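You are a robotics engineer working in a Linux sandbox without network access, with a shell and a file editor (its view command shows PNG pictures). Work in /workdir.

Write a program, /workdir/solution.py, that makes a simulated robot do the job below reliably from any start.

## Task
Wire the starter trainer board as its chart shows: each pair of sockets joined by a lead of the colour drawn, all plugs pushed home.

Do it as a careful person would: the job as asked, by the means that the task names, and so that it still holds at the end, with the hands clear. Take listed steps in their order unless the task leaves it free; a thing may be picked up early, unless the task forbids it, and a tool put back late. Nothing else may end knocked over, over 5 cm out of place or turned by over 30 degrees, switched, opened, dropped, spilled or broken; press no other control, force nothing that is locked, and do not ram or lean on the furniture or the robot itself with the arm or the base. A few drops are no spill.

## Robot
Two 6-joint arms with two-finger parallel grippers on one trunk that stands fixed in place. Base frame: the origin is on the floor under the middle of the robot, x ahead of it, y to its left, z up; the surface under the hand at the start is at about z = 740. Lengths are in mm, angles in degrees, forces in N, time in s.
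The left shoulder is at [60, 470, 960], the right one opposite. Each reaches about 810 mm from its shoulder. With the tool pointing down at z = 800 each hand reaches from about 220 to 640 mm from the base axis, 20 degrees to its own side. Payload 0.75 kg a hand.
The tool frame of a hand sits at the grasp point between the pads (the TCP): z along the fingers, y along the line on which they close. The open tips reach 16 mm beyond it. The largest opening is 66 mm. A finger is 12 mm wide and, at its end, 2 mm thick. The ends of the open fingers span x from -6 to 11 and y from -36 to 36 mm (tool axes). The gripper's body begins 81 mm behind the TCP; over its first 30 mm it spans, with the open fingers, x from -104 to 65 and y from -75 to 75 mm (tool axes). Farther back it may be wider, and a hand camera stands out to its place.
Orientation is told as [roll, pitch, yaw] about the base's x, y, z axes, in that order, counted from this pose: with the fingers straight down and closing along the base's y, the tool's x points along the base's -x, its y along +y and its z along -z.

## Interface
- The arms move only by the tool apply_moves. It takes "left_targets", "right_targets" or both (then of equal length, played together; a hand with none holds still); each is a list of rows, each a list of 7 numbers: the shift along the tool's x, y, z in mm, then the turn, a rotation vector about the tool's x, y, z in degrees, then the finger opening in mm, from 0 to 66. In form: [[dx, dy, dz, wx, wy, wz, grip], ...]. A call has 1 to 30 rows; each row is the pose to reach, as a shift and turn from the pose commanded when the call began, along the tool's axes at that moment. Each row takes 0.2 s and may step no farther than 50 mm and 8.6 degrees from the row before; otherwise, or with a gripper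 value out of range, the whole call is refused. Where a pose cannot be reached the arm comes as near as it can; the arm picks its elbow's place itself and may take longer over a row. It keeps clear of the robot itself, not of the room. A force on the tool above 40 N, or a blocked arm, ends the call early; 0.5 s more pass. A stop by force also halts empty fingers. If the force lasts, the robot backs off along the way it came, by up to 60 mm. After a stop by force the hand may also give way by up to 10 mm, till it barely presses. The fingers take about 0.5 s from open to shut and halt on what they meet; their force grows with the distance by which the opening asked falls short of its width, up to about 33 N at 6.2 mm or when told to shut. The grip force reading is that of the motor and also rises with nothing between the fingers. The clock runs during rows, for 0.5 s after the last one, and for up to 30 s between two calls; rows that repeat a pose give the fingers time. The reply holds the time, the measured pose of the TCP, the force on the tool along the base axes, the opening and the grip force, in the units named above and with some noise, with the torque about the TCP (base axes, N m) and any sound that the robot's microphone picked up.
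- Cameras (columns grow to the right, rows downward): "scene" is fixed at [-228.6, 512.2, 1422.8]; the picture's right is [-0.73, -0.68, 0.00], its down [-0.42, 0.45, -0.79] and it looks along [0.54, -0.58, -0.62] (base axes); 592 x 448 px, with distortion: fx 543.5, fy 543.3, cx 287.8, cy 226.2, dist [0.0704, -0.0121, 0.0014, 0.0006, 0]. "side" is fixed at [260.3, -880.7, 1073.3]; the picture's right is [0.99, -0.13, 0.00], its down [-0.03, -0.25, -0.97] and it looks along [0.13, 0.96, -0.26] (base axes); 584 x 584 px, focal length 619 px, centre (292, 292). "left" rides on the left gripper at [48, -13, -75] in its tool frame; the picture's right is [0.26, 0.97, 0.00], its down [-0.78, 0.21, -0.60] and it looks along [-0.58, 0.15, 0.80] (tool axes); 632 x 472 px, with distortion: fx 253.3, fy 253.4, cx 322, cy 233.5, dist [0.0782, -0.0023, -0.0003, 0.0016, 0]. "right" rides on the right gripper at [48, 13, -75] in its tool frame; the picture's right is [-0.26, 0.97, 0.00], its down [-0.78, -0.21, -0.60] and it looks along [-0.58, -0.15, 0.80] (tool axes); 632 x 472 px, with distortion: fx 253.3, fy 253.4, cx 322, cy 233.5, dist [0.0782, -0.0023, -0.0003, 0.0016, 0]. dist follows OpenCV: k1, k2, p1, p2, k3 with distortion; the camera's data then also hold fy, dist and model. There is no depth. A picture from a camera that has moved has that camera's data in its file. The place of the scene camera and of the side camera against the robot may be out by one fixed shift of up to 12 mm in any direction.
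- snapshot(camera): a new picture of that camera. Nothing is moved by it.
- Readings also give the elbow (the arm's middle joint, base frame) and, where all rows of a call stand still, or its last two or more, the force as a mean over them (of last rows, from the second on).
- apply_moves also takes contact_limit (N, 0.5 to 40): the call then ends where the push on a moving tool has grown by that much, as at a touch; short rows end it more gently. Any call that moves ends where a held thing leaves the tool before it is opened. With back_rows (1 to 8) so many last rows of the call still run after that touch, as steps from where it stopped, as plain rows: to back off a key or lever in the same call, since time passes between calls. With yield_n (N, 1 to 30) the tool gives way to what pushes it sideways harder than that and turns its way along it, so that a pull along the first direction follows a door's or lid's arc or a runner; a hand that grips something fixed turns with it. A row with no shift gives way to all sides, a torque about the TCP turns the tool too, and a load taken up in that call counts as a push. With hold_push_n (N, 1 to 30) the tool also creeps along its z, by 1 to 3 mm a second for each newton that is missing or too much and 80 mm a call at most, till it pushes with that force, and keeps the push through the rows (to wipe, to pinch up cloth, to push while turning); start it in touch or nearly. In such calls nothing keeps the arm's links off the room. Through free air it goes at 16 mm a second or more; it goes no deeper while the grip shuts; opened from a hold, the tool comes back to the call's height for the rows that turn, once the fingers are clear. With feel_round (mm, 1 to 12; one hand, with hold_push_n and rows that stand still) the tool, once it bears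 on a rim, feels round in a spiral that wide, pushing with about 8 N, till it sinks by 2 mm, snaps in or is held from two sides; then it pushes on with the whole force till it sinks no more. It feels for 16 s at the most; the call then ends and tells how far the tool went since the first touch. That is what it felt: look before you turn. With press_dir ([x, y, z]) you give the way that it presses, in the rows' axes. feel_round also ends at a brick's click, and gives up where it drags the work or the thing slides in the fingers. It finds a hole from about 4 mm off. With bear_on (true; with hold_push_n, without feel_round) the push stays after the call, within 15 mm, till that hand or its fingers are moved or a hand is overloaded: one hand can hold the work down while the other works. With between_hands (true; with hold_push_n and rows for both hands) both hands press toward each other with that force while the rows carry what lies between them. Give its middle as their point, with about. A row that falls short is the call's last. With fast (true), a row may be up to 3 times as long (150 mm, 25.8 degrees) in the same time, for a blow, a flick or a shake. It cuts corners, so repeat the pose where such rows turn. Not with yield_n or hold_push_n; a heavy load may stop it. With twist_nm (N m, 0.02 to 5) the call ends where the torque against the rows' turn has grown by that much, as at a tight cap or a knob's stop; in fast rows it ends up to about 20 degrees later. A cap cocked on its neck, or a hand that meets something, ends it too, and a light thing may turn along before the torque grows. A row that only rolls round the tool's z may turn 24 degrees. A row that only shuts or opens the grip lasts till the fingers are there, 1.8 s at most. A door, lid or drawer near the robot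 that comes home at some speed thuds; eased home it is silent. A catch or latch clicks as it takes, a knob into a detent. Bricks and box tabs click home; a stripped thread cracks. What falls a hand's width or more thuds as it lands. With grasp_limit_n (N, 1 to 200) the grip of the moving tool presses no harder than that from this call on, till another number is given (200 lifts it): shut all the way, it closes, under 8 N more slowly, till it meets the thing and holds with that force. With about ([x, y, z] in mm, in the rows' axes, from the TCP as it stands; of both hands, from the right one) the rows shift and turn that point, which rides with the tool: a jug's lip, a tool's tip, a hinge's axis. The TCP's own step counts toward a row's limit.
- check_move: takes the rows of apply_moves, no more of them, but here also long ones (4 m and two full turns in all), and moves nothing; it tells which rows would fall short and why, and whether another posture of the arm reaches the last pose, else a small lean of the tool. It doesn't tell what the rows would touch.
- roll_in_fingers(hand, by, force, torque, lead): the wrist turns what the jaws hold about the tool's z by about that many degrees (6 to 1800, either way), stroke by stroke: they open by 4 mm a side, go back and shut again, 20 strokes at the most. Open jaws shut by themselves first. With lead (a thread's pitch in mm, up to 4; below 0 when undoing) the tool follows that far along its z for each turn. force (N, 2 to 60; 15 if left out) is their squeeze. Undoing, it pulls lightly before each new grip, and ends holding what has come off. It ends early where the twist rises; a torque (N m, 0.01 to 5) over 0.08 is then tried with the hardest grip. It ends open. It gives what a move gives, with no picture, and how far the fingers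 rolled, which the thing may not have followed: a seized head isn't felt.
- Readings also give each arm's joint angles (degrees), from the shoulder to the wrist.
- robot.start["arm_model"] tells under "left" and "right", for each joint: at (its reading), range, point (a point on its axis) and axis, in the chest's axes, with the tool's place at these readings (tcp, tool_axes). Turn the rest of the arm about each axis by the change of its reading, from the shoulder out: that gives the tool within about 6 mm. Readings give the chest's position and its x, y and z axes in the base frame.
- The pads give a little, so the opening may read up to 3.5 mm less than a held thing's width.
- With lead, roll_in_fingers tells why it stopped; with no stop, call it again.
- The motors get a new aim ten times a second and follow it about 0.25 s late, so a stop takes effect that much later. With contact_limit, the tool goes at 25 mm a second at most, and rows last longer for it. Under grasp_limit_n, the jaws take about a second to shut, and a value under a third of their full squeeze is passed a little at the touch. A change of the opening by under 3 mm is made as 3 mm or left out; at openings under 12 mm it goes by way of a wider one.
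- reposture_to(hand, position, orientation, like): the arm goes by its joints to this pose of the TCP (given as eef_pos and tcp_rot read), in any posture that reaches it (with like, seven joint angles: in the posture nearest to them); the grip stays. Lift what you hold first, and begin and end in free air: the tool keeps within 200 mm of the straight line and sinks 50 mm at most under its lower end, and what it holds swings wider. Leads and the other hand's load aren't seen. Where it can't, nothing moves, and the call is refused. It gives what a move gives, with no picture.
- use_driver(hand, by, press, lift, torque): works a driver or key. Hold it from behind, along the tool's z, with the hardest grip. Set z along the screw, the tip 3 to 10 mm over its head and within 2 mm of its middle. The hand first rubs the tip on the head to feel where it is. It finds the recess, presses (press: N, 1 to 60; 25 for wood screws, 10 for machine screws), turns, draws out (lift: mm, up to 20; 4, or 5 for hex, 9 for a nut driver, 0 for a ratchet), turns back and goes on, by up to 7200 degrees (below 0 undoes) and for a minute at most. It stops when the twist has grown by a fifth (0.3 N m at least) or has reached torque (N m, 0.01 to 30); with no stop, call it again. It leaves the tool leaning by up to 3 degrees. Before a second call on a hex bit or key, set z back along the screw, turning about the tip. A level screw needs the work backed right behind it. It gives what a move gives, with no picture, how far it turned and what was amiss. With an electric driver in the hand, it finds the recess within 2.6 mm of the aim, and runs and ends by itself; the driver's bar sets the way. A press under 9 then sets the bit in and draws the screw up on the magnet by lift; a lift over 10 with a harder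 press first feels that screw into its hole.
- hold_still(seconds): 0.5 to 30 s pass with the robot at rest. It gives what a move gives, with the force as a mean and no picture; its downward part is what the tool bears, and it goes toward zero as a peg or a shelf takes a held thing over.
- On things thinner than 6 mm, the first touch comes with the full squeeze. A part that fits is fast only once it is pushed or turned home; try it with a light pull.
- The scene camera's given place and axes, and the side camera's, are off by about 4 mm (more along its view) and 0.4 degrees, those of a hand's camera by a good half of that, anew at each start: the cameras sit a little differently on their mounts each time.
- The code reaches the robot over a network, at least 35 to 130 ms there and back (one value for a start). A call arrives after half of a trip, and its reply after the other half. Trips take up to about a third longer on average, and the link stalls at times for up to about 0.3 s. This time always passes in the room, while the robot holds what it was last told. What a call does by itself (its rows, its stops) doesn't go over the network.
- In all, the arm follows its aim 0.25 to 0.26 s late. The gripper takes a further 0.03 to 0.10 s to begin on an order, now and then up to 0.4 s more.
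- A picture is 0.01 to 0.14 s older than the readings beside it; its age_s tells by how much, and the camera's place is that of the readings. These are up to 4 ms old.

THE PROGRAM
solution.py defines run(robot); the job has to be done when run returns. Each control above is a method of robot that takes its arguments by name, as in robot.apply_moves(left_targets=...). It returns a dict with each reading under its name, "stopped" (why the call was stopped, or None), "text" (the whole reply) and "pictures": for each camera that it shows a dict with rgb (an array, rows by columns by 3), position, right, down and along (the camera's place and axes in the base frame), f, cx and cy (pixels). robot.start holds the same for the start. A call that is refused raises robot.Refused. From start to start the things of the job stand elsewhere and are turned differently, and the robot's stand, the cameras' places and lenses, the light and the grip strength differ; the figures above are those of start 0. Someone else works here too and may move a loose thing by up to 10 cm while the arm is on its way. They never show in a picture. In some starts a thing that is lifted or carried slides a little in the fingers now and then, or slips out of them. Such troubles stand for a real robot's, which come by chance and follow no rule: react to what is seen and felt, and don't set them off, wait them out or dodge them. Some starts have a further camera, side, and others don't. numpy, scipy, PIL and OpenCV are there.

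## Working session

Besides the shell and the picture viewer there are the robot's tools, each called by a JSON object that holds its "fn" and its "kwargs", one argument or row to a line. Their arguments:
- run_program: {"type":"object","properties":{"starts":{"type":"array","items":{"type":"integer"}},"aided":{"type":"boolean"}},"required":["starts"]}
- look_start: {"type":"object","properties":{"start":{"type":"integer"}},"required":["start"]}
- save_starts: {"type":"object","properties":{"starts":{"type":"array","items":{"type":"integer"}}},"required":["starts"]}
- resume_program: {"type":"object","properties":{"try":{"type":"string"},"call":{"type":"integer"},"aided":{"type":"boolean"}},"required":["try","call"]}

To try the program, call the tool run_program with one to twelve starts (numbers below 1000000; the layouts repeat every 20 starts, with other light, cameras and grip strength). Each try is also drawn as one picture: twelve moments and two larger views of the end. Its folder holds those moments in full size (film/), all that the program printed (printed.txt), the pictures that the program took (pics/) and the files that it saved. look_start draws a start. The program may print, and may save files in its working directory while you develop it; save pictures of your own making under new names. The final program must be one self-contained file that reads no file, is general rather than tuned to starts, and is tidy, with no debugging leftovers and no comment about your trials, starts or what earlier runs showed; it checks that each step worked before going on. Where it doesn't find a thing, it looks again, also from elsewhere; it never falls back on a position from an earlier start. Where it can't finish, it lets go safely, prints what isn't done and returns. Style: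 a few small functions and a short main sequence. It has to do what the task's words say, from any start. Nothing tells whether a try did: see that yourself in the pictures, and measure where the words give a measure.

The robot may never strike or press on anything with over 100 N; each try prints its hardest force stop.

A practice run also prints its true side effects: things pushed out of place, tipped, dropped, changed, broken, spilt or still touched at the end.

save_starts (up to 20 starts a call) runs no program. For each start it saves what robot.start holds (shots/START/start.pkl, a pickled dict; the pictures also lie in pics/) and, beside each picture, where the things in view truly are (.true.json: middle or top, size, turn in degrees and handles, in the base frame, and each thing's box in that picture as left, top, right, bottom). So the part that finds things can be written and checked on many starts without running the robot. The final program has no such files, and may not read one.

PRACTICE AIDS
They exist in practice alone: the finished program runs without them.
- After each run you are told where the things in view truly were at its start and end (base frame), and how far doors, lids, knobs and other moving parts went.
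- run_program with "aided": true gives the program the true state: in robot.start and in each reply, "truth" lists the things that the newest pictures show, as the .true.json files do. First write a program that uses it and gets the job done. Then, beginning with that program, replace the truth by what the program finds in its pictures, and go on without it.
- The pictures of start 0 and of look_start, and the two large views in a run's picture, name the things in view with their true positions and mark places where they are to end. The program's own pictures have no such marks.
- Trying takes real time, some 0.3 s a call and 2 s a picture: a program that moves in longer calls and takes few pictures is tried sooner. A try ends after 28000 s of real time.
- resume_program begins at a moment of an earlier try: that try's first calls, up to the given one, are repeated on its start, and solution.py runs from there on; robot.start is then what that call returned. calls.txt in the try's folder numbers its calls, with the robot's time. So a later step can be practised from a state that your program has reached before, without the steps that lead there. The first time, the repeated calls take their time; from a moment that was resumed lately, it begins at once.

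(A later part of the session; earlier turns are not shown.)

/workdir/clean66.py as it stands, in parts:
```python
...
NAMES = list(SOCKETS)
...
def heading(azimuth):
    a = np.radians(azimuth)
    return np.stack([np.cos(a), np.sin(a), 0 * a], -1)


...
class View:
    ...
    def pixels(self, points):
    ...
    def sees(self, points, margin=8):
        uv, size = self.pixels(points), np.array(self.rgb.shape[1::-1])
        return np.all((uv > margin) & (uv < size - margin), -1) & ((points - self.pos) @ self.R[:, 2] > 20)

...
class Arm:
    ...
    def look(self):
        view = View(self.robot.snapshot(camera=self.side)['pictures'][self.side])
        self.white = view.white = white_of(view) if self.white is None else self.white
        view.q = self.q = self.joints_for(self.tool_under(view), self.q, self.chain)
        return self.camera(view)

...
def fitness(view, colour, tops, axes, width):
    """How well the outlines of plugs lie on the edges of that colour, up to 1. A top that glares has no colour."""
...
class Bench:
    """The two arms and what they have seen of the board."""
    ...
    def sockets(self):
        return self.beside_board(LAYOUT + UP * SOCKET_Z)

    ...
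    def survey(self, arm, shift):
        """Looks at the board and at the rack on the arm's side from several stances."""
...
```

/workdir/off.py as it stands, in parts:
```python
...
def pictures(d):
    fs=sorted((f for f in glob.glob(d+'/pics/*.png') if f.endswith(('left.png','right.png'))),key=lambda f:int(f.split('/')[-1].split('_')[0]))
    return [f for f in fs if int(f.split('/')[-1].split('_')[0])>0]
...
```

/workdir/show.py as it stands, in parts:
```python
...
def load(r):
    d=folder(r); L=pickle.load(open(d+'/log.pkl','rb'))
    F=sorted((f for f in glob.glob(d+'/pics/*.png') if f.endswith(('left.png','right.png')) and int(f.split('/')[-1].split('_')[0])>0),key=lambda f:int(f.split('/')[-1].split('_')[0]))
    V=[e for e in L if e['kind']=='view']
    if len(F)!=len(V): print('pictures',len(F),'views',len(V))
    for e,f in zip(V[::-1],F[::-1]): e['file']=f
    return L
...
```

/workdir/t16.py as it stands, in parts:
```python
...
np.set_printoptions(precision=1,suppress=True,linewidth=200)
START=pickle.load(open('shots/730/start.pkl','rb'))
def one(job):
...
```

{"fn": "run_program", "kwargs": {
  "starts": [730,741,742,743,744,745,746,747,748,749,750,751]
}}

```text
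start 730: the program ran to its end; ended at 1055 s after 783 calls; force stops 0; side effects: none; picture: runs/067_start730/film.png
truly, at the start (base frame, mm): red patch lead middle [237.0, 323.0, 750.0]; red banana plug middle [219.0, 220.0, 769.0], turned 180.0 degrees; red banana plug middle [255.0, 220.0, 769.0], turned 180.0 degrees; red patch lead middle [309.0, 323.0, 750.0]; red banana plug middle [291.0, 220.0, 769.0], turned 180.0 degrees; red banana plug middle [327.0, 220.0, 769.0], turned 180.0 degrees; blue patch lead middle [381.0, 323.0, 750.0]; blue banana plug middle [363.0, 220.0, 769.0], turned 180.0 degrees; blue banana plug middle [399.0, 220.0, 769.0], turned 180.0 degrees; green patch lead middle [453.0, 323.0, 750.0]; green banana plug middle [435.0, 220.0, 769.0], turned 180.0 degrees; green banana plug middle [471.0, 220.0, 769.0], turned 180.0 degrees; yellow patch lead middle [237.0, -323.0, 750.0]; yellow banana plug middle [219.0, -220.0, 769.0], turned 0.0 degrees; yellow banana plug middle [255.0, -220.0, 769.0], turned 0.0 degrees; yellow patch lead middle [309.0, -323.0, 750.0]
truly, at the end (base frame, mm): red patch lead middle [289.0, 114.0, 765.0]; red banana plug middle [374.0, 18.0, 785.0], turned -96.0 degrees; red banana plug middle [374.0, 148.0, 785.0], turned -150.0 degrees; red patch lead middle [288.0, 28.0, 775.0]; red banana plug middle [374.0, -38.0, 785.0], turned -72.0 degrees; red banana plug middle [374.0, 120.0, 785.0], turned -32.0 degrees; blue patch lead middle [357.0, 183.0, 787.0]; blue banana plug middle [270.0, 125.0, 785.0], turned 161.0 degrees; blue banana plug middle [374.0, 92.0, 785.0], turned -153.0 degrees; green patch lead middle [372.0, 129.0, 783.0]; green banana plug middle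 [270.0, 95.0, 785.0], turned 120.0 degrees; green banana plug middle [374.0, -10.0, 785.0], turned 151.0 degrees; yellow patch lead middle [271.0, -127.0, 766.0]; yellow banana plug middle [270.0, -15.0, 785.0], turned -17.0 degrees; yellow banana plug middle [374.0, -66.0, 785.0], turned -47.0 degrees; yellow patch lead middle [298.0, -208.0, 770.0]

start 741: the program ran to its end; ended at 1034 s after 742 calls; force stops 0; side effects: none; picture: runs/067_start741/film.png
truly, at the start (base frame, mm): red patch lead middle [237.0, 323.0, 750.0]; red banana plug middle [219.0, 220.0, 769.0], turned -180.0 degrees; red banana plug middle [255.0, 220.0, 769.0], turned 180.0 degrees; red patch lead middle [309.0, 323.0, 750.0]; red banana plug middle [291.0, 220.0, 769.0], turned -180.0 degrees; red banana plug middle [327.0, 220.0, 769.0], turned 180.0 degrees; blue patch lead middle [381.0, 323.0, 750.0]; blue banana plug middle [363.0, 220.0, 769.0], turned -180.0 degrees; blue banana plug middle [399.0, 220.0, 769.0], turned 180.0 degrees; green patch lead middle [453.0, 323.0, 750.0]; green banana plug middle [435.0, 220.0, 769.0], turned -180.0 degrees; green banana plug middle [471.0, 220.0, 769.0], turned 180.0 degrees; yellow patch lead middle [237.0, -323.0, 750.0]; yellow banana plug middle [219.0, -220.0, 769.0], turned 0.0 degrees; yellow banana plug middle [255.0, -220.0, 769.0], turned 0.0 degrees; yellow patch lead middle [309.0, -323.0, 750.0]
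truly, at the end (base frame, mm): red patch lead middle [280.0, 102.0, 766.0]; red banana plug middle [374.0, 18.0, 785.0], turned -86.0 degrees; red banana plug middle [374.0, 148.0, 785.0], turned -124.0 degrees; red patch lead middle [287.0, 29.0, 776.0]; red banana plug middle [374.0, -38.0, 785.0], turned -73.0 degrees; red banana plug middle [374.0, 120.0, 785.0], turned -33.0 degrees; blue patch lead middle [359.0, 186.0, 784.0]; blue banana plug middle [270.0, 125.0, 785.0], turned 157.0 degrees; blue banana plug middle [374.0, 92.0, 785.0], turned -152.0 degrees; green patch lead middle [370.0, 129.0, 781.0]; green banana plug middle [270.0, 95.0, 785.0], turned 121.0 degrees; green banana plug middle [374.0, -10.0, 785.0], turned 151.0 degrees; yellow patch lead middle [272.0, -128.0, 766.0]; yellow banana plug middle [270.0, -15.0, 785.0], turned -18.0 degrees; yellow banana plug middle [374.0, -66.0, 785.0], turned -46.0 degrees; yellow patch lead middle [297.0, -207.0, 771.0]

start 742: the program ran to its end; ended at 984 s after 706 calls; force stops 0; side effects: none; picture: runs/067_start742/film.png
truly, at the start (base frame, mm): red patch lead middle [237.0, 323.0, 750.0]; red banana plug middle [219.0, 220.0, 769.0], turned 180.0 degrees; red banana plug middle [255.0, 220.0, 769.0], turned 180.0 degrees; red patch lead middle [309.0, 323.0, 750.0]; red banana plug middle [291.0, 220.0, 769.0], turned 180.0 degrees; red banana plug middle [327.0, 220.0, 769.0], turned 180.0 degrees; blue patch lead middle [381.0, 323.0, 750.0]; blue banana plug middle [363.0, 220.0, 769.0], turned 180.0 degrees; blue banana plug middle [399.0, 220.0, 769.0], turned 180.0 degrees; green patch lead middle [453.0, 323.0, 750.0]; green banana plug middle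 [435.0, 220.0, 769.0], turned 180.0 degrees; green banana plug middle [471.0, 220.0, 769.0], turned 180.0 degrees; yellow patch lead middle [237.0, -323.0, 750.0]; yellow banana plug middle [219.0, -220.0, 769.0], turned 0.0 degrees; yellow banana plug middle [255.0, -220.0, 769.0], turned 0.0 degrees; yellow patch lead middle [309.0, -323.0, 750.0]
truly, at the end (base frame, mm): red patch lead middle [285.0, 113.0, 766.0]; red banana plug middle [374.0, 18.0, 785.0], turned -103.0 degrees; red banana plug middle [374.0, 148.0, 785.0], turned -138.0 degrees; red patch lead middle [284.0, 29.0, 776.0]; red banana plug middle [374.0, -38.0, 785.0], turned -73.0 degrees; red banana plug middle [374.0, 120.0, 785.0], turned -41.0 degrees; blue patch lead middle [359.0, 181.0, 785.0]; blue banana plug middle [270.0, 125.0, 785.0], turned 159.0 degrees; blue banana plug middle [374.0, 92.0, 785.0], turned -149.0 degrees; green patch lead middle [371.0, 129.0, 782.0]; green banana plug middle [270.0, 95.0, 785.0], turned 121.0 degrees; green banana plug middle [374.0, -10.0, 785.0], turned 152.0 degrees; yellow patch lead middle [269.0, -125.0, 766.0]; yellow banana plug middle [270.0, -15.0, 785.0], turned -23.0 degrees; yellow banana plug middle [374.0, -66.0, 785.0], turned -47.0 degrees; yellow patch lead middle [298.0, -208.0, 770.0]

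start 743: the program ran to its end; ended at 1001 s after 766 calls; force stops 0; side effects: none; picture: runs/067_start743/film.png
truly, at the start (base frame, mm): red patch lead middle [237.0, 323.0, 750.0]; red banana plug middle [219.0, 220.0, 769.0], turned -180.0 degrees; red banana plug middle [255.0, 220.0, 769.0], turned 180.0 degrees; red patch lead middle [309.0, 323.0, 750.0]; red banana plug middle [291.0, 220.0, 769.0], turned -180.0 degrees; red banana plug middle [327.0, 220.0, 769.0], turned 180.0 degrees; blue patch lead middle [381.0, 323.0, 750.0]; blue banana plug middle [363.0, 220.0, 769.0], turned -180.0 degrees; blue banana plug middle [399.0, 220.0, 769.0], turned 180.0 degrees; green patch lead middle [453.0, 323.0, 750.0]; green banana plug middle [435.0, 220.0, 769.0], turned -180.0 degrees; green banana plug middle [471.0, 220.0, 769.0], turned 180.0 degrees; yellow patch lead middle [237.0, -323.0, 750.0]; yellow banana plug middle [219.0, -220.0, 769.0], turned 0.0 degrees; yellow banana plug middle [255.0, -220.0, 769.0], turned 0.0 degrees; yellow patch lead middle [309.0, -323.0, 750.0]
truly, at the end (base frame, mm): red patch lead middle [286.0, 113.0, 766.0]; red banana plug middle [374.0, 18.0, 785.0], turned -100.0 degrees; red banana plug middle [374.0, 148.0, 785.0], turned -139.0 degrees; red patch lead middle [285.0, 29.0, 776.0]; red banana plug middle [374.0, -38.0, 785.0], turned -72.0 degrees; red banana plug middle [374.0, 120.0, 785.0], turned -37.0 degrees; blue patch lead middle [359.0, 177.0, 785.0]; blue banana plug middle [270.0, 125.0, 785.0], turned 159.0 degrees; blue banana plug middle [374.0, 92.0, 785.0], turned -153.0 degrees; green patch lead middle [371.0, 129.0, 785.0]; green banana plug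 middle [270.0, 95.0, 785.0], turned 121.0 degrees; green banana plug middle [374.0, -10.0, 785.0], turned 151.0 degrees; yellow patch lead middle [263.0, -120.0, 766.0]; yellow banana plug middle [270.0, -15.0, 785.0], turned -38.0 degrees; yellow banana plug middle [374.0, -66.0, 785.0], turned -47.0 degrees; yellow patch lead middle [298.0, -208.0, 770.0]

start 744: the program ran to its end; ended at 972 s after 712 calls; force stops 0; side effects: none; picture: runs/067_start744/film.png
truly, at the start (base frame, mm): red patch lead middle [237.0, 323.0, 750.0]; red banana plug middle [219.0, 220.0, 769.0], turned 180.0 degrees; red banana plug middle [255.0, 220.0, 769.0], turned 180.0 degrees; red patch lead middle [309.0, 323.0, 750.0]; red banana plug middle [291.0, 220.0, 769.0], turned 180.0 degrees; red banana plug middle [327.0, 220.0, 769.0], turned 180.0 degrees; blue patch lead middle [381.0, 323.0, 750.0]; blue banana plug middle [363.0, 220.0, 769.0], turned 180.0 degrees; blue banana plug middle [399.0, 220.0, 769.0], turned 180.0 degrees; green patch lead middle [453.0, 323.0, 750.0]; green banana plug middle [435.0, 220.0, 769.0], turned 180.0 degrees; green banana plug middle [471.0, 220.0, 769.0], turned 180.0 degrees; yellow patch lead middle [237.0, -323.0, 750.0]; yellow banana plug middle [219.0, -220.0, 769.0], turned 0.0 degrees; yellow banana plug middle [255.0, -220.0, 769.0], turned 0.0 degrees; yellow patch lead middle [309.0, -323.0, 750.0]
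truly, at the end (base frame, mm): red patch lead middle [285.0, 112.0, 765.0]; red banana plug middle [374.0, 18.0, 785.0], turned -100.0 degrees; red banana plug middle [374.0, 148.0, 785.0], turned -137.0 degrees; red patch lead middle [287.0, 28.0, 775.0]; red banana plug middle [374.0, -38.0, 785.0], turned -73.0 degrees; red banana plug middle [374.0, 120.0, 785.0], turned -31.0 degrees; blue patch lead middle [358.0, 183.0, 784.0]; blue banana plug middle [270.0, 125.0, 785.0], turned 159.0 degrees; blue banana plug middle [374.0, 92.0, 785.0], turned -153.0 degrees; green patch lead middle [369.0, 130.0, 782.0]; green banana plug middle [270.0, 95.0, 785.0], turned 120.0 degrees; green banana plug middle [374.0, -10.0, 785.0], turned 151.0 degrees; yellow patch lead middle [270.0, -127.0, 766.0]; yellow banana plug middle [270.0, -15.0, 785.0], turned -19.0 degrees; yellow banana plug middle [374.0, -66.0, 785.0], turned -46.0 degrees; yellow patch lead middle [296.0, -208.0, 770.0]

start 745: the program ran to its end; ended at 1130 s after 834 calls; force stops 0; side effects: none; picture: runs/067_start745/film.png
truly, at the start (base frame, mm): red patch lead middle [237.0, 323.0, 750.0]; red banana plug middle [219.0, 220.0, 769.0], turned -180.0 degrees; red banana plug middle [255.0, 220.0, 769.0], turned 180.0 degrees; red patch lead middle [309.0, 323.0, 750.0]; red banana plug middle [291.0, 220.0, 769.0], turned -180.0 degrees; red banana plug middle [327.0, 220.0, 769.0], turned 180.0 degrees; blue patch lead middle [381.0, 323.0, 750.0]; blue banana plug middle [363.0, 220.0, 769.0], turned -180.0 degrees; blue banana plug middle [399.0, 220.0, 769.0], turned 180.0 degrees; green patch lead middle [453.0, 323.0, 750.0]; green banana plug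 middle [435.0, 220.0, 769.0], turned -180.0 degrees; green banana plug middle [471.0, 220.0, 769.0], turned 180.0 degrees; yellow patch lead middle [237.0, -323.0, 750.0]; yellow banana plug middle [219.0, -220.0, 769.0], turned 0.0 degrees; yellow banana plug middle [255.0, -220.0, 769.0], turned 0.0 degrees; yellow patch lead middle [309.0, -323.0, 750.0]
truly, at the end (base frame, mm): red patch lead middle [285.0, 113.0, 765.0]; red banana plug middle [374.0, 18.0, 785.0], turned -105.0 degrees; red banana plug middle [374.0, 148.0, 785.0], turned -138.0 degrees; red patch lead middle [286.0, 29.0, 776.0]; red banana plug middle [374.0, -38.0, 785.0], turned -73.0 degrees; red banana plug middle [374.0, 120.0, 785.0], turned -33.0 degrees; blue patch lead middle [358.0, 182.0, 783.0]; blue banana plug middle [270.0, 125.0, 785.0], turned 159.0 degrees; blue banana plug middle [374.0, 92.0, 785.0], turned -152.0 degrees; green patch lead middle [372.0, 129.0, 780.0]; green banana plug middle [270.0, 95.0, 785.0], turned 123.0 degrees; green banana plug middle [374.0, -10.0, 785.0], turned 149.0 degrees; yellow patch lead middle [271.0, -127.0, 766.0]; yellow banana plug middle [270.0, -15.0, 785.0], turned -17.0 degrees; yellow banana plug middle [374.0, -66.0, 785.0], turned -46.0 degrees; yellow patch lead middle [296.0, -207.0, 771.0]

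start 746: the program ran to its end; ended at 1083 s after 794 calls; force stops 0; side effects: none; picture: runs/067_start746/film.png
truly, at the start (base frame, mm): red patch lead middle [237.0, 323.0, 750.0]; red banana plug middle [219.0, 220.0, 769.0], turned -180.0 degrees; red banana plug middle [255.0, 220.0, 769.0], turned 180.0 degrees; red patch lead middle [309.0, 323.0, 750.0]; red banana plug middle [291.0, 220.0, 769.0], turned -180.0 degrees; red banana plug middle [327.0, 220.0, 769.0], turned 180.0 degrees; blue patch lead middle [381.0, 323.0, 750.0]; blue banana plug middle [363.0, 220.0, 769.0], turned -180.0 degrees; blue banana plug middle [399.0, 220.0, 769.0], turned 180.0 degrees; green patch lead middle [453.0, 323.0, 750.0]; green banana plug middle [435.0, 220.0, 769.0], turned -180.0 degrees; green banana plug middle [471.0, 220.0, 769.0], turned 180.0 degrees; yellow patch lead middle [237.0, -323.0, 750.0]; yellow banana plug middle [219.0, -220.0, 769.0], turned 0.0 degrees; yellow banana plug middle [255.0, -220.0, 769.0], turned 0.0 degrees; yellow patch lead middle [309.0, -323.0, 750.0]
truly, at the end (base frame, mm): red patch lead middle [285.0, 112.0, 765.0]; red banana plug middle [374.0, 18.0, 785.0], turned -100.0 degrees; red banana plug middle [374.0, 148.0, 785.0], turned -137.0 degrees; red patch lead middle [287.0, 28.0, 775.0]; red banana plug middle [374.0, -38.0, 785.0], turned -73.0 degrees; red banana plug middle [374.0, 120.0, 785.0], turned -32.0 degrees; blue patch lead middle [358.0, 182.0, 783.0]; blue banana plug middle [270.0, 125.0, 785.0], turned 159.0 degrees; blue banana plug middle [374.0, 92.0, 785.0], turned -153.0 degrees; green patch lead middle [372.0, 129.0, 778.0]; green banana plug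 middle [270.0, 95.0, 785.0], turned 135.0 degrees; green banana plug middle [374.0, -10.0, 785.0], turned 149.0 degrees; yellow patch lead middle [268.0, -124.0, 765.0]; yellow banana plug middle [270.0, -15.0, 785.0], turned -28.0 degrees; yellow banana plug middle [374.0, -66.0, 785.0], turned -45.0 degrees; yellow patch lead middle [299.0, -208.0, 770.0]

start 747: the program ran to its end; ended at 979 s after 732 calls; force stops 0; side effects: none; picture: runs/067_start747/film.png
truly, at the start (base frame, mm): red patch lead middle [237.0, 323.0, 750.0]; red banana plug middle [219.0, 220.0, 769.0], turned -180.0 degrees; red banana plug middle [255.0, 220.0, 769.0], turned 180.0 degrees; red patch lead middle [309.0, 323.0, 750.0]; red banana plug middle [291.0, 220.0, 769.0], turned -180.0 degrees; red banana plug middle [327.0, 220.0, 769.0], turned 180.0 degrees; blue patch lead middle [381.0, 323.0, 750.0]; blue banana plug middle [363.0, 220.0, 769.0], turned -180.0 degrees; blue banana plug middle [399.0, 220.0, 769.0], turned 180.0 degrees; green patch lead middle [453.0, 323.0, 750.0]; green banana plug middle [435.0, 220.0, 769.0], turned -180.0 degrees; green banana plug middle [471.0, 220.0, 769.0], turned 180.0 degrees; yellow patch lead middle [237.0, -323.0, 750.0]; yellow banana plug middle [219.0, -220.0, 769.0], turned 0.0 degrees; yellow banana plug middle [255.0, -220.0, 769.0], turned 0.0 degrees; yellow patch lead middle [309.0, -323.0, 750.0]
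truly, at the end (base frame, mm): red patch lead middle [282.0, 108.0, 766.0]; red banana plug middle [374.0, 18.0, 785.0], turned -100.0 degrees; red banana plug middle [374.0, 148.0, 785.0], turned -126.0 degrees; red patch lead middle [288.0, 28.0, 775.0]; red banana plug middle [374.0, -38.0, 785.0], turned -75.0 degrees; red banana plug middle [374.0, 120.0, 785.0], turned -30.0 degrees; blue patch lead middle [357.0, 186.0, 782.0]; blue banana plug middle [270.0, 125.0, 785.0], turned 160.0 degrees; blue banana plug middle [374.0, 92.0, 785.0], turned -152.0 degrees; green patch lead middle [372.0, 129.0, 778.0]; green banana plug middle [270.0, 95.0, 785.0], turned 124.0 degrees; green banana plug middle [374.0, -10.0, 785.0], turned 150.0 degrees; yellow patch lead middle [273.0, -128.0, 766.0]; yellow banana plug middle [270.0, -15.0, 785.0], turned -18.0 degrees; yellow banana plug middle [374.0, -66.0, 785.0], turned -47.0 degrees; yellow patch lead middle [297.0, -208.0, 770.0]

start 748: the program ran to its end; ended at 1042 s after 757 calls; force stops 0; side effects: none; picture: runs/067_start748/film.png
truly, at the start (base frame, mm): red patch lead middle [237.0, 323.0, 750.0]; red banana plug middle [219.0, 220.0, 769.0], turned -180.0 degrees; red banana plug middle [255.0, 220.0, 769.0], turned 180.0 degrees; red patch lead middle [309.0, 323.0, 750.0]; red banana plug middle [291.0, 220.0, 769.0], turned -180.0 degrees; red banana plug middle [327.0, 220.0, 769.0], turned 180.0 degrees; blue patch lead middle [381.0, 323.0, 750.0]; blue banana plug middle [363.0, 220.0, 769.0], turned -180.0 degrees; blue banana plug middle [399.0, 220.0, 769.0], turned 180.0 degrees; green patch lead middle [453.0, 323.0, 750.0]; green banana plug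 middle [435.0, 220.0, 769.0], turned -180.0 degrees; green banana plug middle [471.0, 220.0, 769.0], turned 180.0 degrees; yellow patch lead middle [237.0, -323.0, 750.0]; yellow banana plug middle [219.0, -220.0, 769.0], turned 0.0 degrees; yellow banana plug middle [255.0, -220.0, 769.0], turned 0.0 degrees; yellow patch lead middle [309.0, -323.0, 750.0]
truly, at the end (base frame, mm): red patch lead middle [284.0, 112.0, 765.0]; red banana plug middle [374.0, 18.0, 785.0], turned -103.0 degrees; red banana plug middle [374.0, 148.0, 785.0], turned -135.0 degrees; red patch lead middle [285.0, 29.0, 775.0]; red banana plug middle [374.0, -38.0, 785.0], turned -72.0 degrees; red banana plug middle [374.0, 120.0, 785.0], turned -37.0 degrees; blue patch lead middle [358.0, 183.0, 783.0]; blue banana plug middle [270.0, 125.0, 785.0], turned 159.0 degrees; blue banana plug middle [374.0, 92.0, 785.0], turned -152.0 degrees; green patch lead middle [372.0, 128.0, 780.0]; green banana plug middle [270.0, 95.0, 785.0], turned 121.0 degrees; green banana plug middle [374.0, -10.0, 785.0], turned 150.0 degrees; yellow patch lead middle [268.0, -125.0, 765.0]; yellow banana plug middle [270.0, -15.0, 785.0], turned -27.0 degrees; yellow banana plug middle [374.0, -66.0, 785.0], turned -46.0 degrees; yellow patch lead middle [298.0, -208.0, 770.0]

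start 749: the program ran to its end; ended at 949 s after 702 calls; force stops 0; side effects: none; picture: runs/067_start749/film.png
truly, at the start (base frame, mm): red patch lead middle [237.0, 323.0, 750.0]; red banana plug middle [219.0, 220.0, 769.0], turned -180.0 degrees; red banana plug middle [255.0, 220.0, 769.0], turned 180.0 degrees; red patch lead middle [309.0, 323.0, 750.0]; red banana plug middle [291.0, 220.0, 769.0], turned -180.0 degrees; red banana plug middle [327.0, 220.0, 769.0], turned 180.0 degrees; blue patch lead middle [381.0, 323.0, 750.0]; blue banana plug middle [363.0, 220.0, 769.0], turned -180.0 degrees; blue banana plug middle [399.0, 220.0, 769.0], turned 180.0 degrees; green patch lead middle [453.0, 323.0, 750.0]; green banana plug middle [435.0, 220.0, 769.0], turned -180.0 degrees; green banana plug middle [471.0, 220.0, 769.0], turned 180.0 degrees; yellow patch lead middle [237.0, -323.0, 750.0]; yellow banana plug middle [219.0, -220.0, 769.0], turned 0.0 degrees; yellow banana plug middle [255.0, -220.0, 769.0], turned 0.0 degrees; yellow patch lead middle [309.0, -323.0, 750.0]
truly, at the end (base frame, mm): red patch lead middle [287.0, 114.0, 765.0]; red banana plug middle [374.0, 18.0, 785.0], turned -102.0 degrees; red banana plug middle [374.0, 148.0, 785.0], turned -143.0 degrees; red patch lead middle [286.0, 28.0, 775.0]; red banana plug middle [374.0, -38.0, 785.0], turned -73.0 degrees; red banana plug middle [374.0, 120.0, 785.0], turned -36.0 degrees; blue patch lead middle [359.0, 180.0, 785.0]; blue banana plug middle [270.0, 125.0, 785.0], turned 159.0 degrees; blue banana plug middle [374.0, 92.0, 785.0], turned -152.0 degrees; green patch lead middle [371.0, 129.0, 783.0]; green banana plug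 middle [270.0, 95.0, 785.0], turned 122.0 degrees; green banana plug middle [374.0, -10.0, 785.0], turned 148.0 degrees; yellow patch lead middle [271.0, -127.0, 766.0]; yellow banana plug middle [270.0, -15.0, 785.0], turned -17.0 degrees; yellow banana plug middle [374.0, -66.0, 785.0], turned -47.0 degrees; yellow patch lead middle [299.0, -209.0, 770.0]

start 750: the program ran to its end; ended at 1138 s after 868 calls; force stops 0; side effects: none; picture: runs/067_start750/film.png
truly, at the start (base frame, mm): red patch lead middle [237.0, 323.0, 750.0]; red banana plug middle [219.0, 220.0, 769.0], turned 180.0 degrees; red banana plug middle [255.0, 220.0, 769.0], turned 180.0 degrees; red patch lead middle [309.0, 323.0, 750.0]; red banana plug middle [291.0, 220.0, 769.0], turned 180.0 degrees; red banana plug middle [327.0, 220.0, 769.0], turned 180.0 degrees; blue patch lead middle [381.0, 323.0, 750.0]; blue banana plug middle [363.0, 220.0, 769.0], turned 180.0 degrees; blue banana plug middle [399.0, 220.0, 769.0], turned 180.0 degrees; green patch lead middle [453.0, 323.0, 750.0]; green banana plug middle [435.0, 220.0, 769.0], turned 180.0 degrees; green banana plug middle [471.0, 220.0, 769.0], turned 180.0 degrees; yellow patch lead middle [237.0, -323.0, 750.0]; yellow banana plug middle [219.0, -220.0, 769.0], turned 0.0 degrees; yellow banana plug middle [255.0, -220.0, 769.0], turned 0.0 degrees; yellow patch lead middle [309.0, -323.0, 750.0]
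truly, at the end (base frame, mm): red patch lead middle [287.0, 114.0, 765.0]; red banana plug middle [374.0, 18.0, 785.0], turned -101.0 degrees; red banana plug middle [374.0, 148.0, 785.0], turned -142.0 degrees; red patch lead middle [287.0, 28.0, 775.0]; red banana plug middle [374.0, -38.0, 785.0], turned -74.0 degrees; red banana plug middle [374.0, 120.0, 785.0], turned -32.0 degrees; blue patch lead middle [359.0, 182.0, 785.0]; blue banana plug middle [270.0, 125.0, 785.0], turned 159.0 degrees; blue banana plug middle [374.0, 92.0, 785.0], turned -153.0 degrees; green patch lead middle [373.0, 128.0, 782.0]; green banana plug middle [270.0, 95.0, 785.0], turned 120.0 degrees; green banana plug middle [374.0, -10.0, 785.0], turned 150.0 degrees; yellow patch lead middle [271.0, -128.0, 766.0]; yellow banana plug middle [270.0, -15.0, 785.0], turned -17.0 degrees; yellow banana plug middle [374.0, -66.0, 785.0], turned -46.0 degrees; yellow patch lead middle [298.0, -210.0, 770.0]

start 751: the program ran to its end; ended at 1046 s after 809 calls; force stops 0; side effects: none; picture: runs/067_start751/film.png
truly, at the start (base frame, mm): red patch lead middle [237.0, 323.0, 750.0]; red banana plug middle [219.0, 220.0, 769.0], turned -180.0 degrees; red banana plug middle [255.0, 220.0, 769.0], turned 180.0 degrees; red patch lead middle [309.0, 323.0, 750.0]; red banana plug middle [291.0, 220.0, 769.0], turned -180.0 degrees; red banana plug middle [327.0, 220.0, 769.0], turned 180.0 degrees; blue patch lead middle [381.0, 323.0, 750.0]; blue banana plug middle [363.0, 220.0, 769.0], turned -180.0 degrees; blue banana plug middle [399.0, 220.0, 769.0], turned 180.0 degrees; green patch lead middle [453.0, 323.0, 750.0]; green banana plug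 middle [435.0, 220.0, 769.0], turned -180.0 degrees; green banana plug middle [471.0, 220.0, 769.0], turned 180.0 degrees; yellow patch lead middle [237.0, -323.0, 750.0]; yellow banana plug middle [219.0, -220.0, 769.0], turned 0.0 degrees; yellow banana plug middle [255.0, -220.0, 769.0], turned 0.0 degrees; yellow patch lead middle [309.0, -323.0, 750.0]
truly, at the end (base frame, mm): red patch lead middle [285.0, 113.0, 766.0]; red banana plug middle [374.0, 18.0, 785.0], turned -100.0 degrees; red banana plug middle [374.0, 148.0, 785.0], turned -138.0 degrees; red patch lead middle [283.0, 30.0, 776.0]; red banana plug middle [374.0, -38.0, 785.0], turned -74.0 degrees; red banana plug middle [374.0, 120.0, 785.0], turned -43.0 degrees; blue patch lead middle [358.0, 182.0, 784.0]; blue banana plug middle [270.0, 125.0, 785.0], turned 160.0 degrees; blue banana plug middle [374.0, 92.0, 785.0], turned -152.0 degrees; green patch lead middle [370.0, 130.0, 782.0]; green banana plug middle [270.0, 95.0, 785.0], turned 121.0 degrees; green banana plug middle [374.0, -10.0, 785.0], turned 150.0 degrees; yellow patch lead middle [268.0, -125.0, 766.0]; yellow banana plug middle [270.0, -15.0, 785.0], turned -26.0 degrees; yellow banana plug middle [374.0, -66.0, 785.0], turned -47.0 degrees; yellow patch lead middle [299.0, -208.0, 771.0]
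```

```bash
cd /workdir && cmp solution.py clean66.py && for d in runs/067_*; do echo "$d: [$(cat $d/printed.txt | head -5)] snaps: $(grep -ci snap $d/calls.txt) pops: $(grep -ci pop $d/calls.txt) thuds: $(grep -ci thud $d/calls.txt)"; done; ls runs/067_start741 runs/067_start741/film; head -5 runs/067_start741/calls.txt; tail -3 runs/067_start741/calls.txt
```

```text
runs/067_start730: [] snaps: 112 pops: 0 thuds: 0
runs/067_start741: [] snaps: 112 pops: 0 thuds: 0
runs/067_start742: [] snaps: 110 pops: 0 thuds: 0
runs/067_start743: [] snaps: 116 pops: 0 thuds: 0
runs/067_start744: [] snaps: 110 pops: 0 thuds: 0
runs/067_start745: [] snaps: 117 pops: 0 thuds: 0
runs/067_start746: [] snaps: 113 pops: 0 thuds: 0
runs/067_start747: [] snaps: 111 pops: 0 thuds: 0
runs/067_start748: [] snaps: 112 pops: 0 thuds: 0
runs/067_start749: [] snaps: 112 pops: 0 thuds: 0
runs/067_start750: [] snaps: 124 pops: 0 thuds: 0
runs/067_start751: [] snaps: 116 pops: 0 thuds: 0
runs/067_start741:
calls.txt
film
film.png
pics
printed.txt
solution.py

runs/067_start741/film:
00_0s.png
01_37s.png
02_80s.png
03_131s.png
04_184s.png
05_255s.png
06_355s.png
07_486s.png
08_633s.png
09_779s.png
10_911s.png
11_1034s.png
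1 0.8 s reposture_to
2 1.7 s reposture_to
3 2.7 s apply_moves
4 4.8 s apply_moves
5 6.2 s apply_moves
740 1028.3 s snapshot
741 1030.3 s apply_moves
742 1033.9 s apply_moves
```

View /workdir/runs/067_start730/film.png

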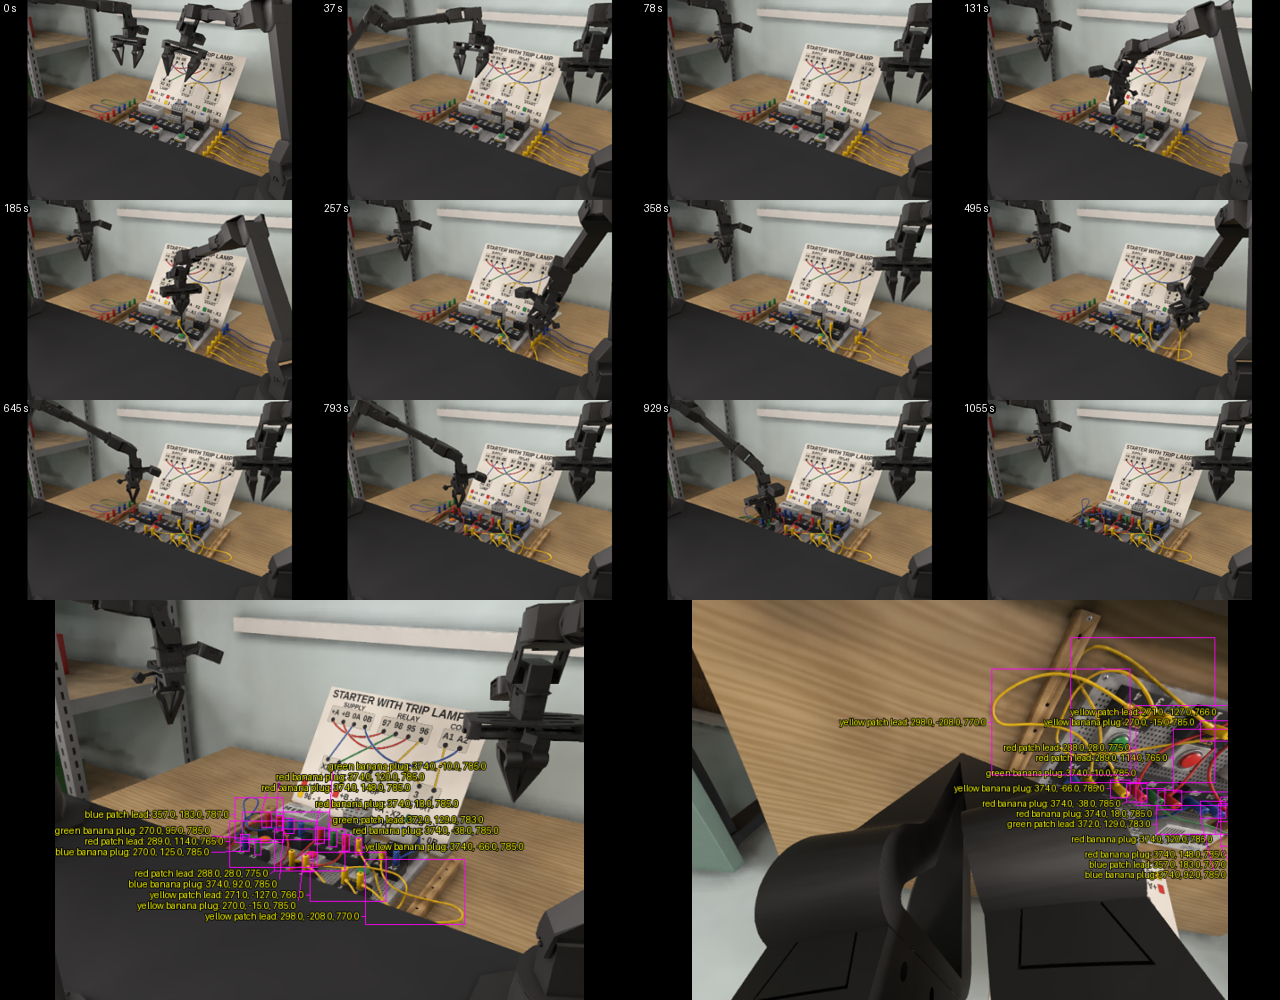

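```bash
cd /workdir && cat > t18.py <<'EOF'
"""python t18.py RUN: height of each plug's top above its home height, from the last pictures of each try."""
import sys,json,glob,pickle,numpy as np,cv2
from multiprocessing import Pool
from off import pictures
import clean66 as M
np.set_printoptions(precision=1,suppress=True,linewidth=200,sign=' ')
START=pickle.load(open('shots/730/start.pkl','rb'))
COL={'+A':'red','97':'red','+B':'red','95':'red','0A':'blue','X2':'blue','A2':'blue','0B':'blue','98':'green','X1':'green','96':'yellow','1':'yellow','2':'yellow','3':'yellow','4':'yellow','A1':'yellow'}
ORDER=['4','A1','0B','A2','3','2','1','96','97','+A','95','+B','X2','0A','X1','98']
def one(d):
    P=pictures(d); fs=iter(P[:18]+P[-10:])
    class R:
        Refused=KeyError; start=START
        def reposture_to(s,**k): return s.start
        def snapshot(s,camera):
            f=next(fs); assert camera in f; j=json.load(open(f[:-4]+'.json')); j['rgb']=cv2.imread(f)[:,:,::-1].copy(); return {'pictures':{camera:j}}
    b=M.Bench(R()); b.use=lambda a:a
    for a in b.arms: a.look_from=lambda *k,a=a,**kw:a.look()
    for a in b.arms: b.survey(a,np.zeros(3))
    views=[a.look() for a in b.arms[::-1] for _ in range(5)]
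    g=np.stack(np.meshgrid(np.arange(-2,2.1,.5),np.arange(-2,2.1,.5),np.arange(-4,10.1,.5)),-1).reshape(-1,3)
    zs,ss=[],[]
    for n in ORDER:
        tops=b.sockets[M.NAMES.index(n)]+M.UP*M.BODY+g
        sc=np.sort([M.fitness(v,COL[n],tops,M.UP+0*tops,1.5)*v.sees(tops) for v in views],0)[-6:].mean(0)
        k=np.argsort(-sc)[:5]; zs.append(g[k,2].mean()); ss.append(sc.max())
    return d[-3:],np.array(zs),np.array(ss),P[-10],P[-5]
with Pool(2) as p: res=p.map(one,sorted(glob.glob(f'runs/{sys.argv[1]}_*')))
print('    ',' '.join(f'{n:>4}' for n in ORDER))
for r in res: print(r[0],' ',' '.join(f'{z:4.1f}' for z in r[1]),' least score %.2f'%r[2].min())
tiles=[]
for r in res:
    im=cv2.imread(r[3])[0:330,60:572].copy(); cv2.putText(im,r[0],(8,24),0,.8,(255,255,255),2); tiles.append(im)
cv2.imwrite('v/ends067.png',np.vstack([np.hstack(tiles[i:i+3]) for i in range(0,12,3)]))
EOF
OMP_NUM_THREADS=1 timeout 560 python t18.py 067
```

```text
        4   A1   0B   A2    3    2    1   96   97   +A   95   +B   X2   0A   X1   98
730   -0.7 -0.2 -0.6 -1.2 -0.1 -0.6 -0.2  0.6  0.4  0.4  0.5  1.0 -0.9  0.2 -0.4  0.8  least score 0.27
741   -0.3 -0.3 -0.3 -0.8 -0.1  0.2  1.0 -0.3  0.6  0.8  0.6  0.8  0.3 -0.1 -0.3  0.4  least score 0.22
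742   -0.7 -0.5  0.3 -0.7 -0.2 -0.4  0.2  1.8  0.8 -0.7  0.8 -0.3 -0.3  0.1  0.4  1.1  least score 0.21
743    0.1  0.8 -0.8 -0.1  0.1 -0.3  0.1  0.9  0.8  0.3  1.2  1.3 -0.9 -0.4 -0.3  1.0  least score 0.24
744   -0.7 -0.6 -1.2 -1.2  0.3 -0.3 -0.1 -1.0 -0.4 -0.7 -0.3  0.5 -1.1 -0.2 -0.6 -0.4  least score 0.25
745   -0.2  0.3 -0.5 -0.7  0.2  0.4  0.3  0.9  0.7  0.7  0.8  0.8 -0.3  0.4 -0.4  1.1  least score 0.25
746    0.3  0.5 -1.2  0.3  0.0 -0.1  0.0  1.3  0.8  0.1  0.7  0.2 -0.8 -0.7 -0.3  0.5  least score 0.20
747   -0.1 -0.4 -1.9 -0.3 -0.1  0.1 -0.3  0.0 -0.6 -0.7 -0.3 -0.8  0.6 -1.8  0.4 -0.4  least score 0.22
748   -0.2  0.0 -0.3 -0.7 -0.4 -0.1  0.1  0.7  0.7  0.3  0.7  1.2  0.1 -0.1  0.3  0.8  least score 0.24
749    0.6  0.1 -0.8 -0.8  0.1  0.1 -0.2  0.1  0.1 -0.8  0.4 -0.2 -0.7 -1.0 -0.2  0.5  least score 0.24
750   -0.8 -0.6  3.5 -2.3 -0.1 -0.1 -0.7  1.6  1.2  0.3  1.4  1.1 -1.1  1.0 -0.2  1.4  least score 0.16
751    0.3  0.5 -0.7 -0.6  0.5  0.0  0.1  0.3  0.4  0.8  0.7  0.5 -0.9 -0.3 -0.7  0.7  least score 0.24
```

```bash
cd /workdir && cat > t19.py <<'EOF'
import sys,json,glob,pickle,numpy as np,cv2
from off import pictures
import clean66 as M
np.set_printoptions(precision=2,suppress=True,linewidth=200)
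START=pickle.load(open('shots/730/start.pkl','rb'))
d=sys.argv[1]; P=pictures(d); cur=[None]
class R:
    Refused=KeyError; start=START
    def reposture_to(s,**k): return s.start
    def snapshot(s,camera):
        f=cur[0]; j=json.load(open(f[:-4]+'.json')); j['rgb']=cv2.imread(f)[:,:,::-1].copy(); return {'pictures':{camera:j}}
b=M.Bench(R()); b.use=lambda a:a
def look(f):
    cur[0]=f; return b.arms[int(f.endswith('left.png'))].look()
it=iter(P[:18])
for a in b.arms: a.look_from=lambda *k,**kw:look(next(it))
for a in b.arms: b.survey(a,np.zeros(3))
rows=[]
for n in sys.argv[2:]:
    s=b.sockets[M.NAMES.index(n)]; tiles=[]
    cand=[]
    for f in P[-45:]:
        v=look(f); top=s+M.UP*30
        if v.sees(top,30) and v.sees(s,30): cand.append((f,v))
    cand=sorted(cand,key=lambda c:-np.linalg.norm(c[1].pixels(s+M.UP*30)-c[1].pixels(s)))[:12]
    for f,v in cand:
        c=v.pixels(s+M.UP*15); h=max(22,np.linalg.norm(v.pixels(s+M.UP*30)-v.pixels(s))*.9); k=105/h
        im=cv2.warpAffine(v.rgb[:,:,::-1],np.array([[k,0,105-k*c[0]],[0,k,105-k*c[1]]]),(210,210),flags=cv2.INTER_CUBIC)
        im=np.clip(255*(im/255.)**.65,0,255).astype(np.uint8)
        for z in (0,30):
            for p in v.pixels(s+M.UP*z+6*M.heading(np.arange(0,360,30.))): cv2.circle(im,tuple(np.int32((p-c)*k+105).tolist()),1,(255,0,255),-1)
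        cv2.putText(im,n+' '+f.split('/')[-1][:-4],(3,14),0,.45,(255,255,255),1); tiles.append(im)
    tiles+=[0*tiles[0]]*(12-len(tiles)); rows+=[np.hstack(tiles[:6]),np.hstack(tiles[6:])]
cv2.imwrite('v/close.png',np.vstack(rows))
EOF
OMP_NUM_THREADS=1 python t19.py runs/067_start750 0B A2; grep -vE "apply_moves$|snapshot$" runs/067_start750/calls.txt | head
```

```text
1 0.8 s reposture_to
2 1.6 s reposture_to
49 81.8 s check_move
50 81.8 s check_move
51 81.9 s check_move
52 82.0 s check_move
123 163.6 s check_move
167 217.7 s check_move
209 268.2 s check_move
251 322.5 s check_move
```

View /workdir/v/ends067.png

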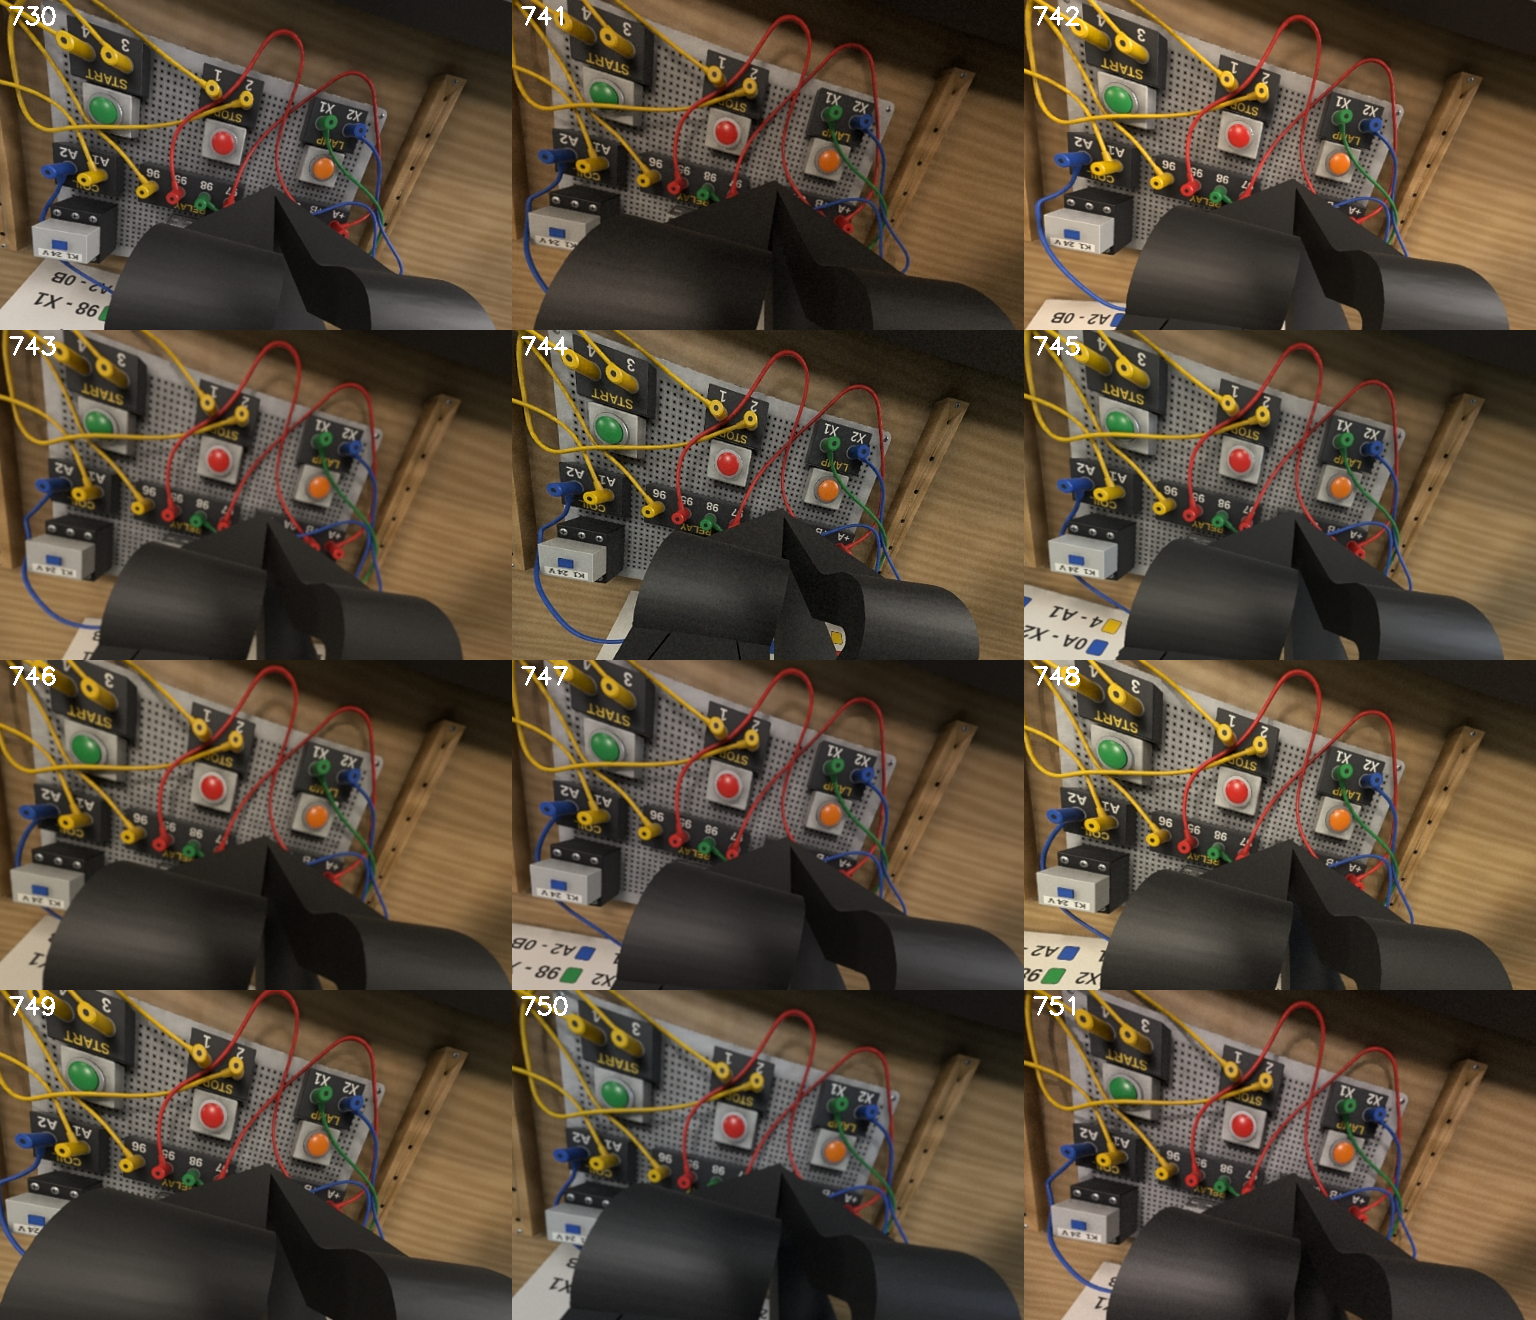

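View /workdir/v/close.png

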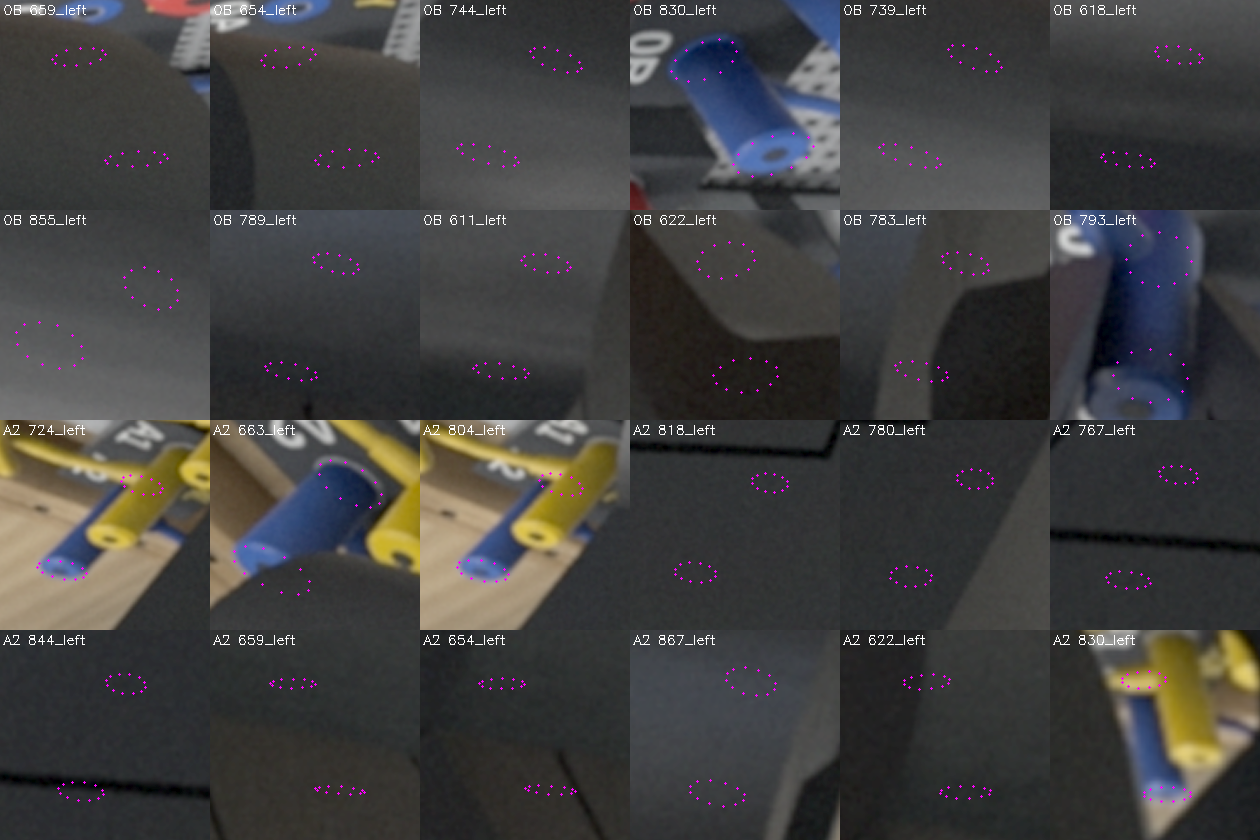

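```bash
cd /workdir && for d in runs/067_*; do echo "$d calls between plugs: $(grep -n check_move $d/calls.txt | cut -d: -f1 | awk 'NR==1{p=$1;next}{if($1-p>5){printf "%d ",$1-p}; p=$1}')"; done
```

```text
runs/067_start730 calls between plugs: 53 38 47 35 40 45 50 42 44 44 43 57 35 45 47 
runs/067_start741 calls between plugs: 57 38 39 41 43 45 38 44 38 45 52 37 36 35 37 
runs/067_start742 calls between plugs: 37 40 38 40 42 37 35 40 38 36 40 37 45 40 39 
runs/067_start743 calls between plugs: 36 40 42 35 85 43 33 39 37 38 42 37 38 40 66 
runs/067_start744 calls between plugs: 41 37 39 39 55 38 35 38 37 37 38 39 40 39 43 
runs/067_start745 calls between plugs: 36 53 46 34 42 41 46 45 43 45 41 45 43 54 42 
runs/067_start746 calls between plugs: 38 42 37 46 51 45 43 45 42 52 39 38 38 42 43 
runs/067_start747 calls between plugs: 41 41 46 40 45 35 35 46 46 35 46 39 37 44 39 
runs/067_start748 calls between plugs: 37 41 49 46 43 37 44 41 39 36 52 35 43 36 43 
runs/067_start749 calls between plugs: 40 40 46 36 43 49 33 40 37 35 40 41 36 33 33 
runs/067_start750 calls between plugs: 71 44 42 42 122 41 40 60 43 42 44 38 43 37 36 
runs/067_start751 calls between plugs: 39 39 66 42 47 40 37 42 54 40 43 47 38 42 44 
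```

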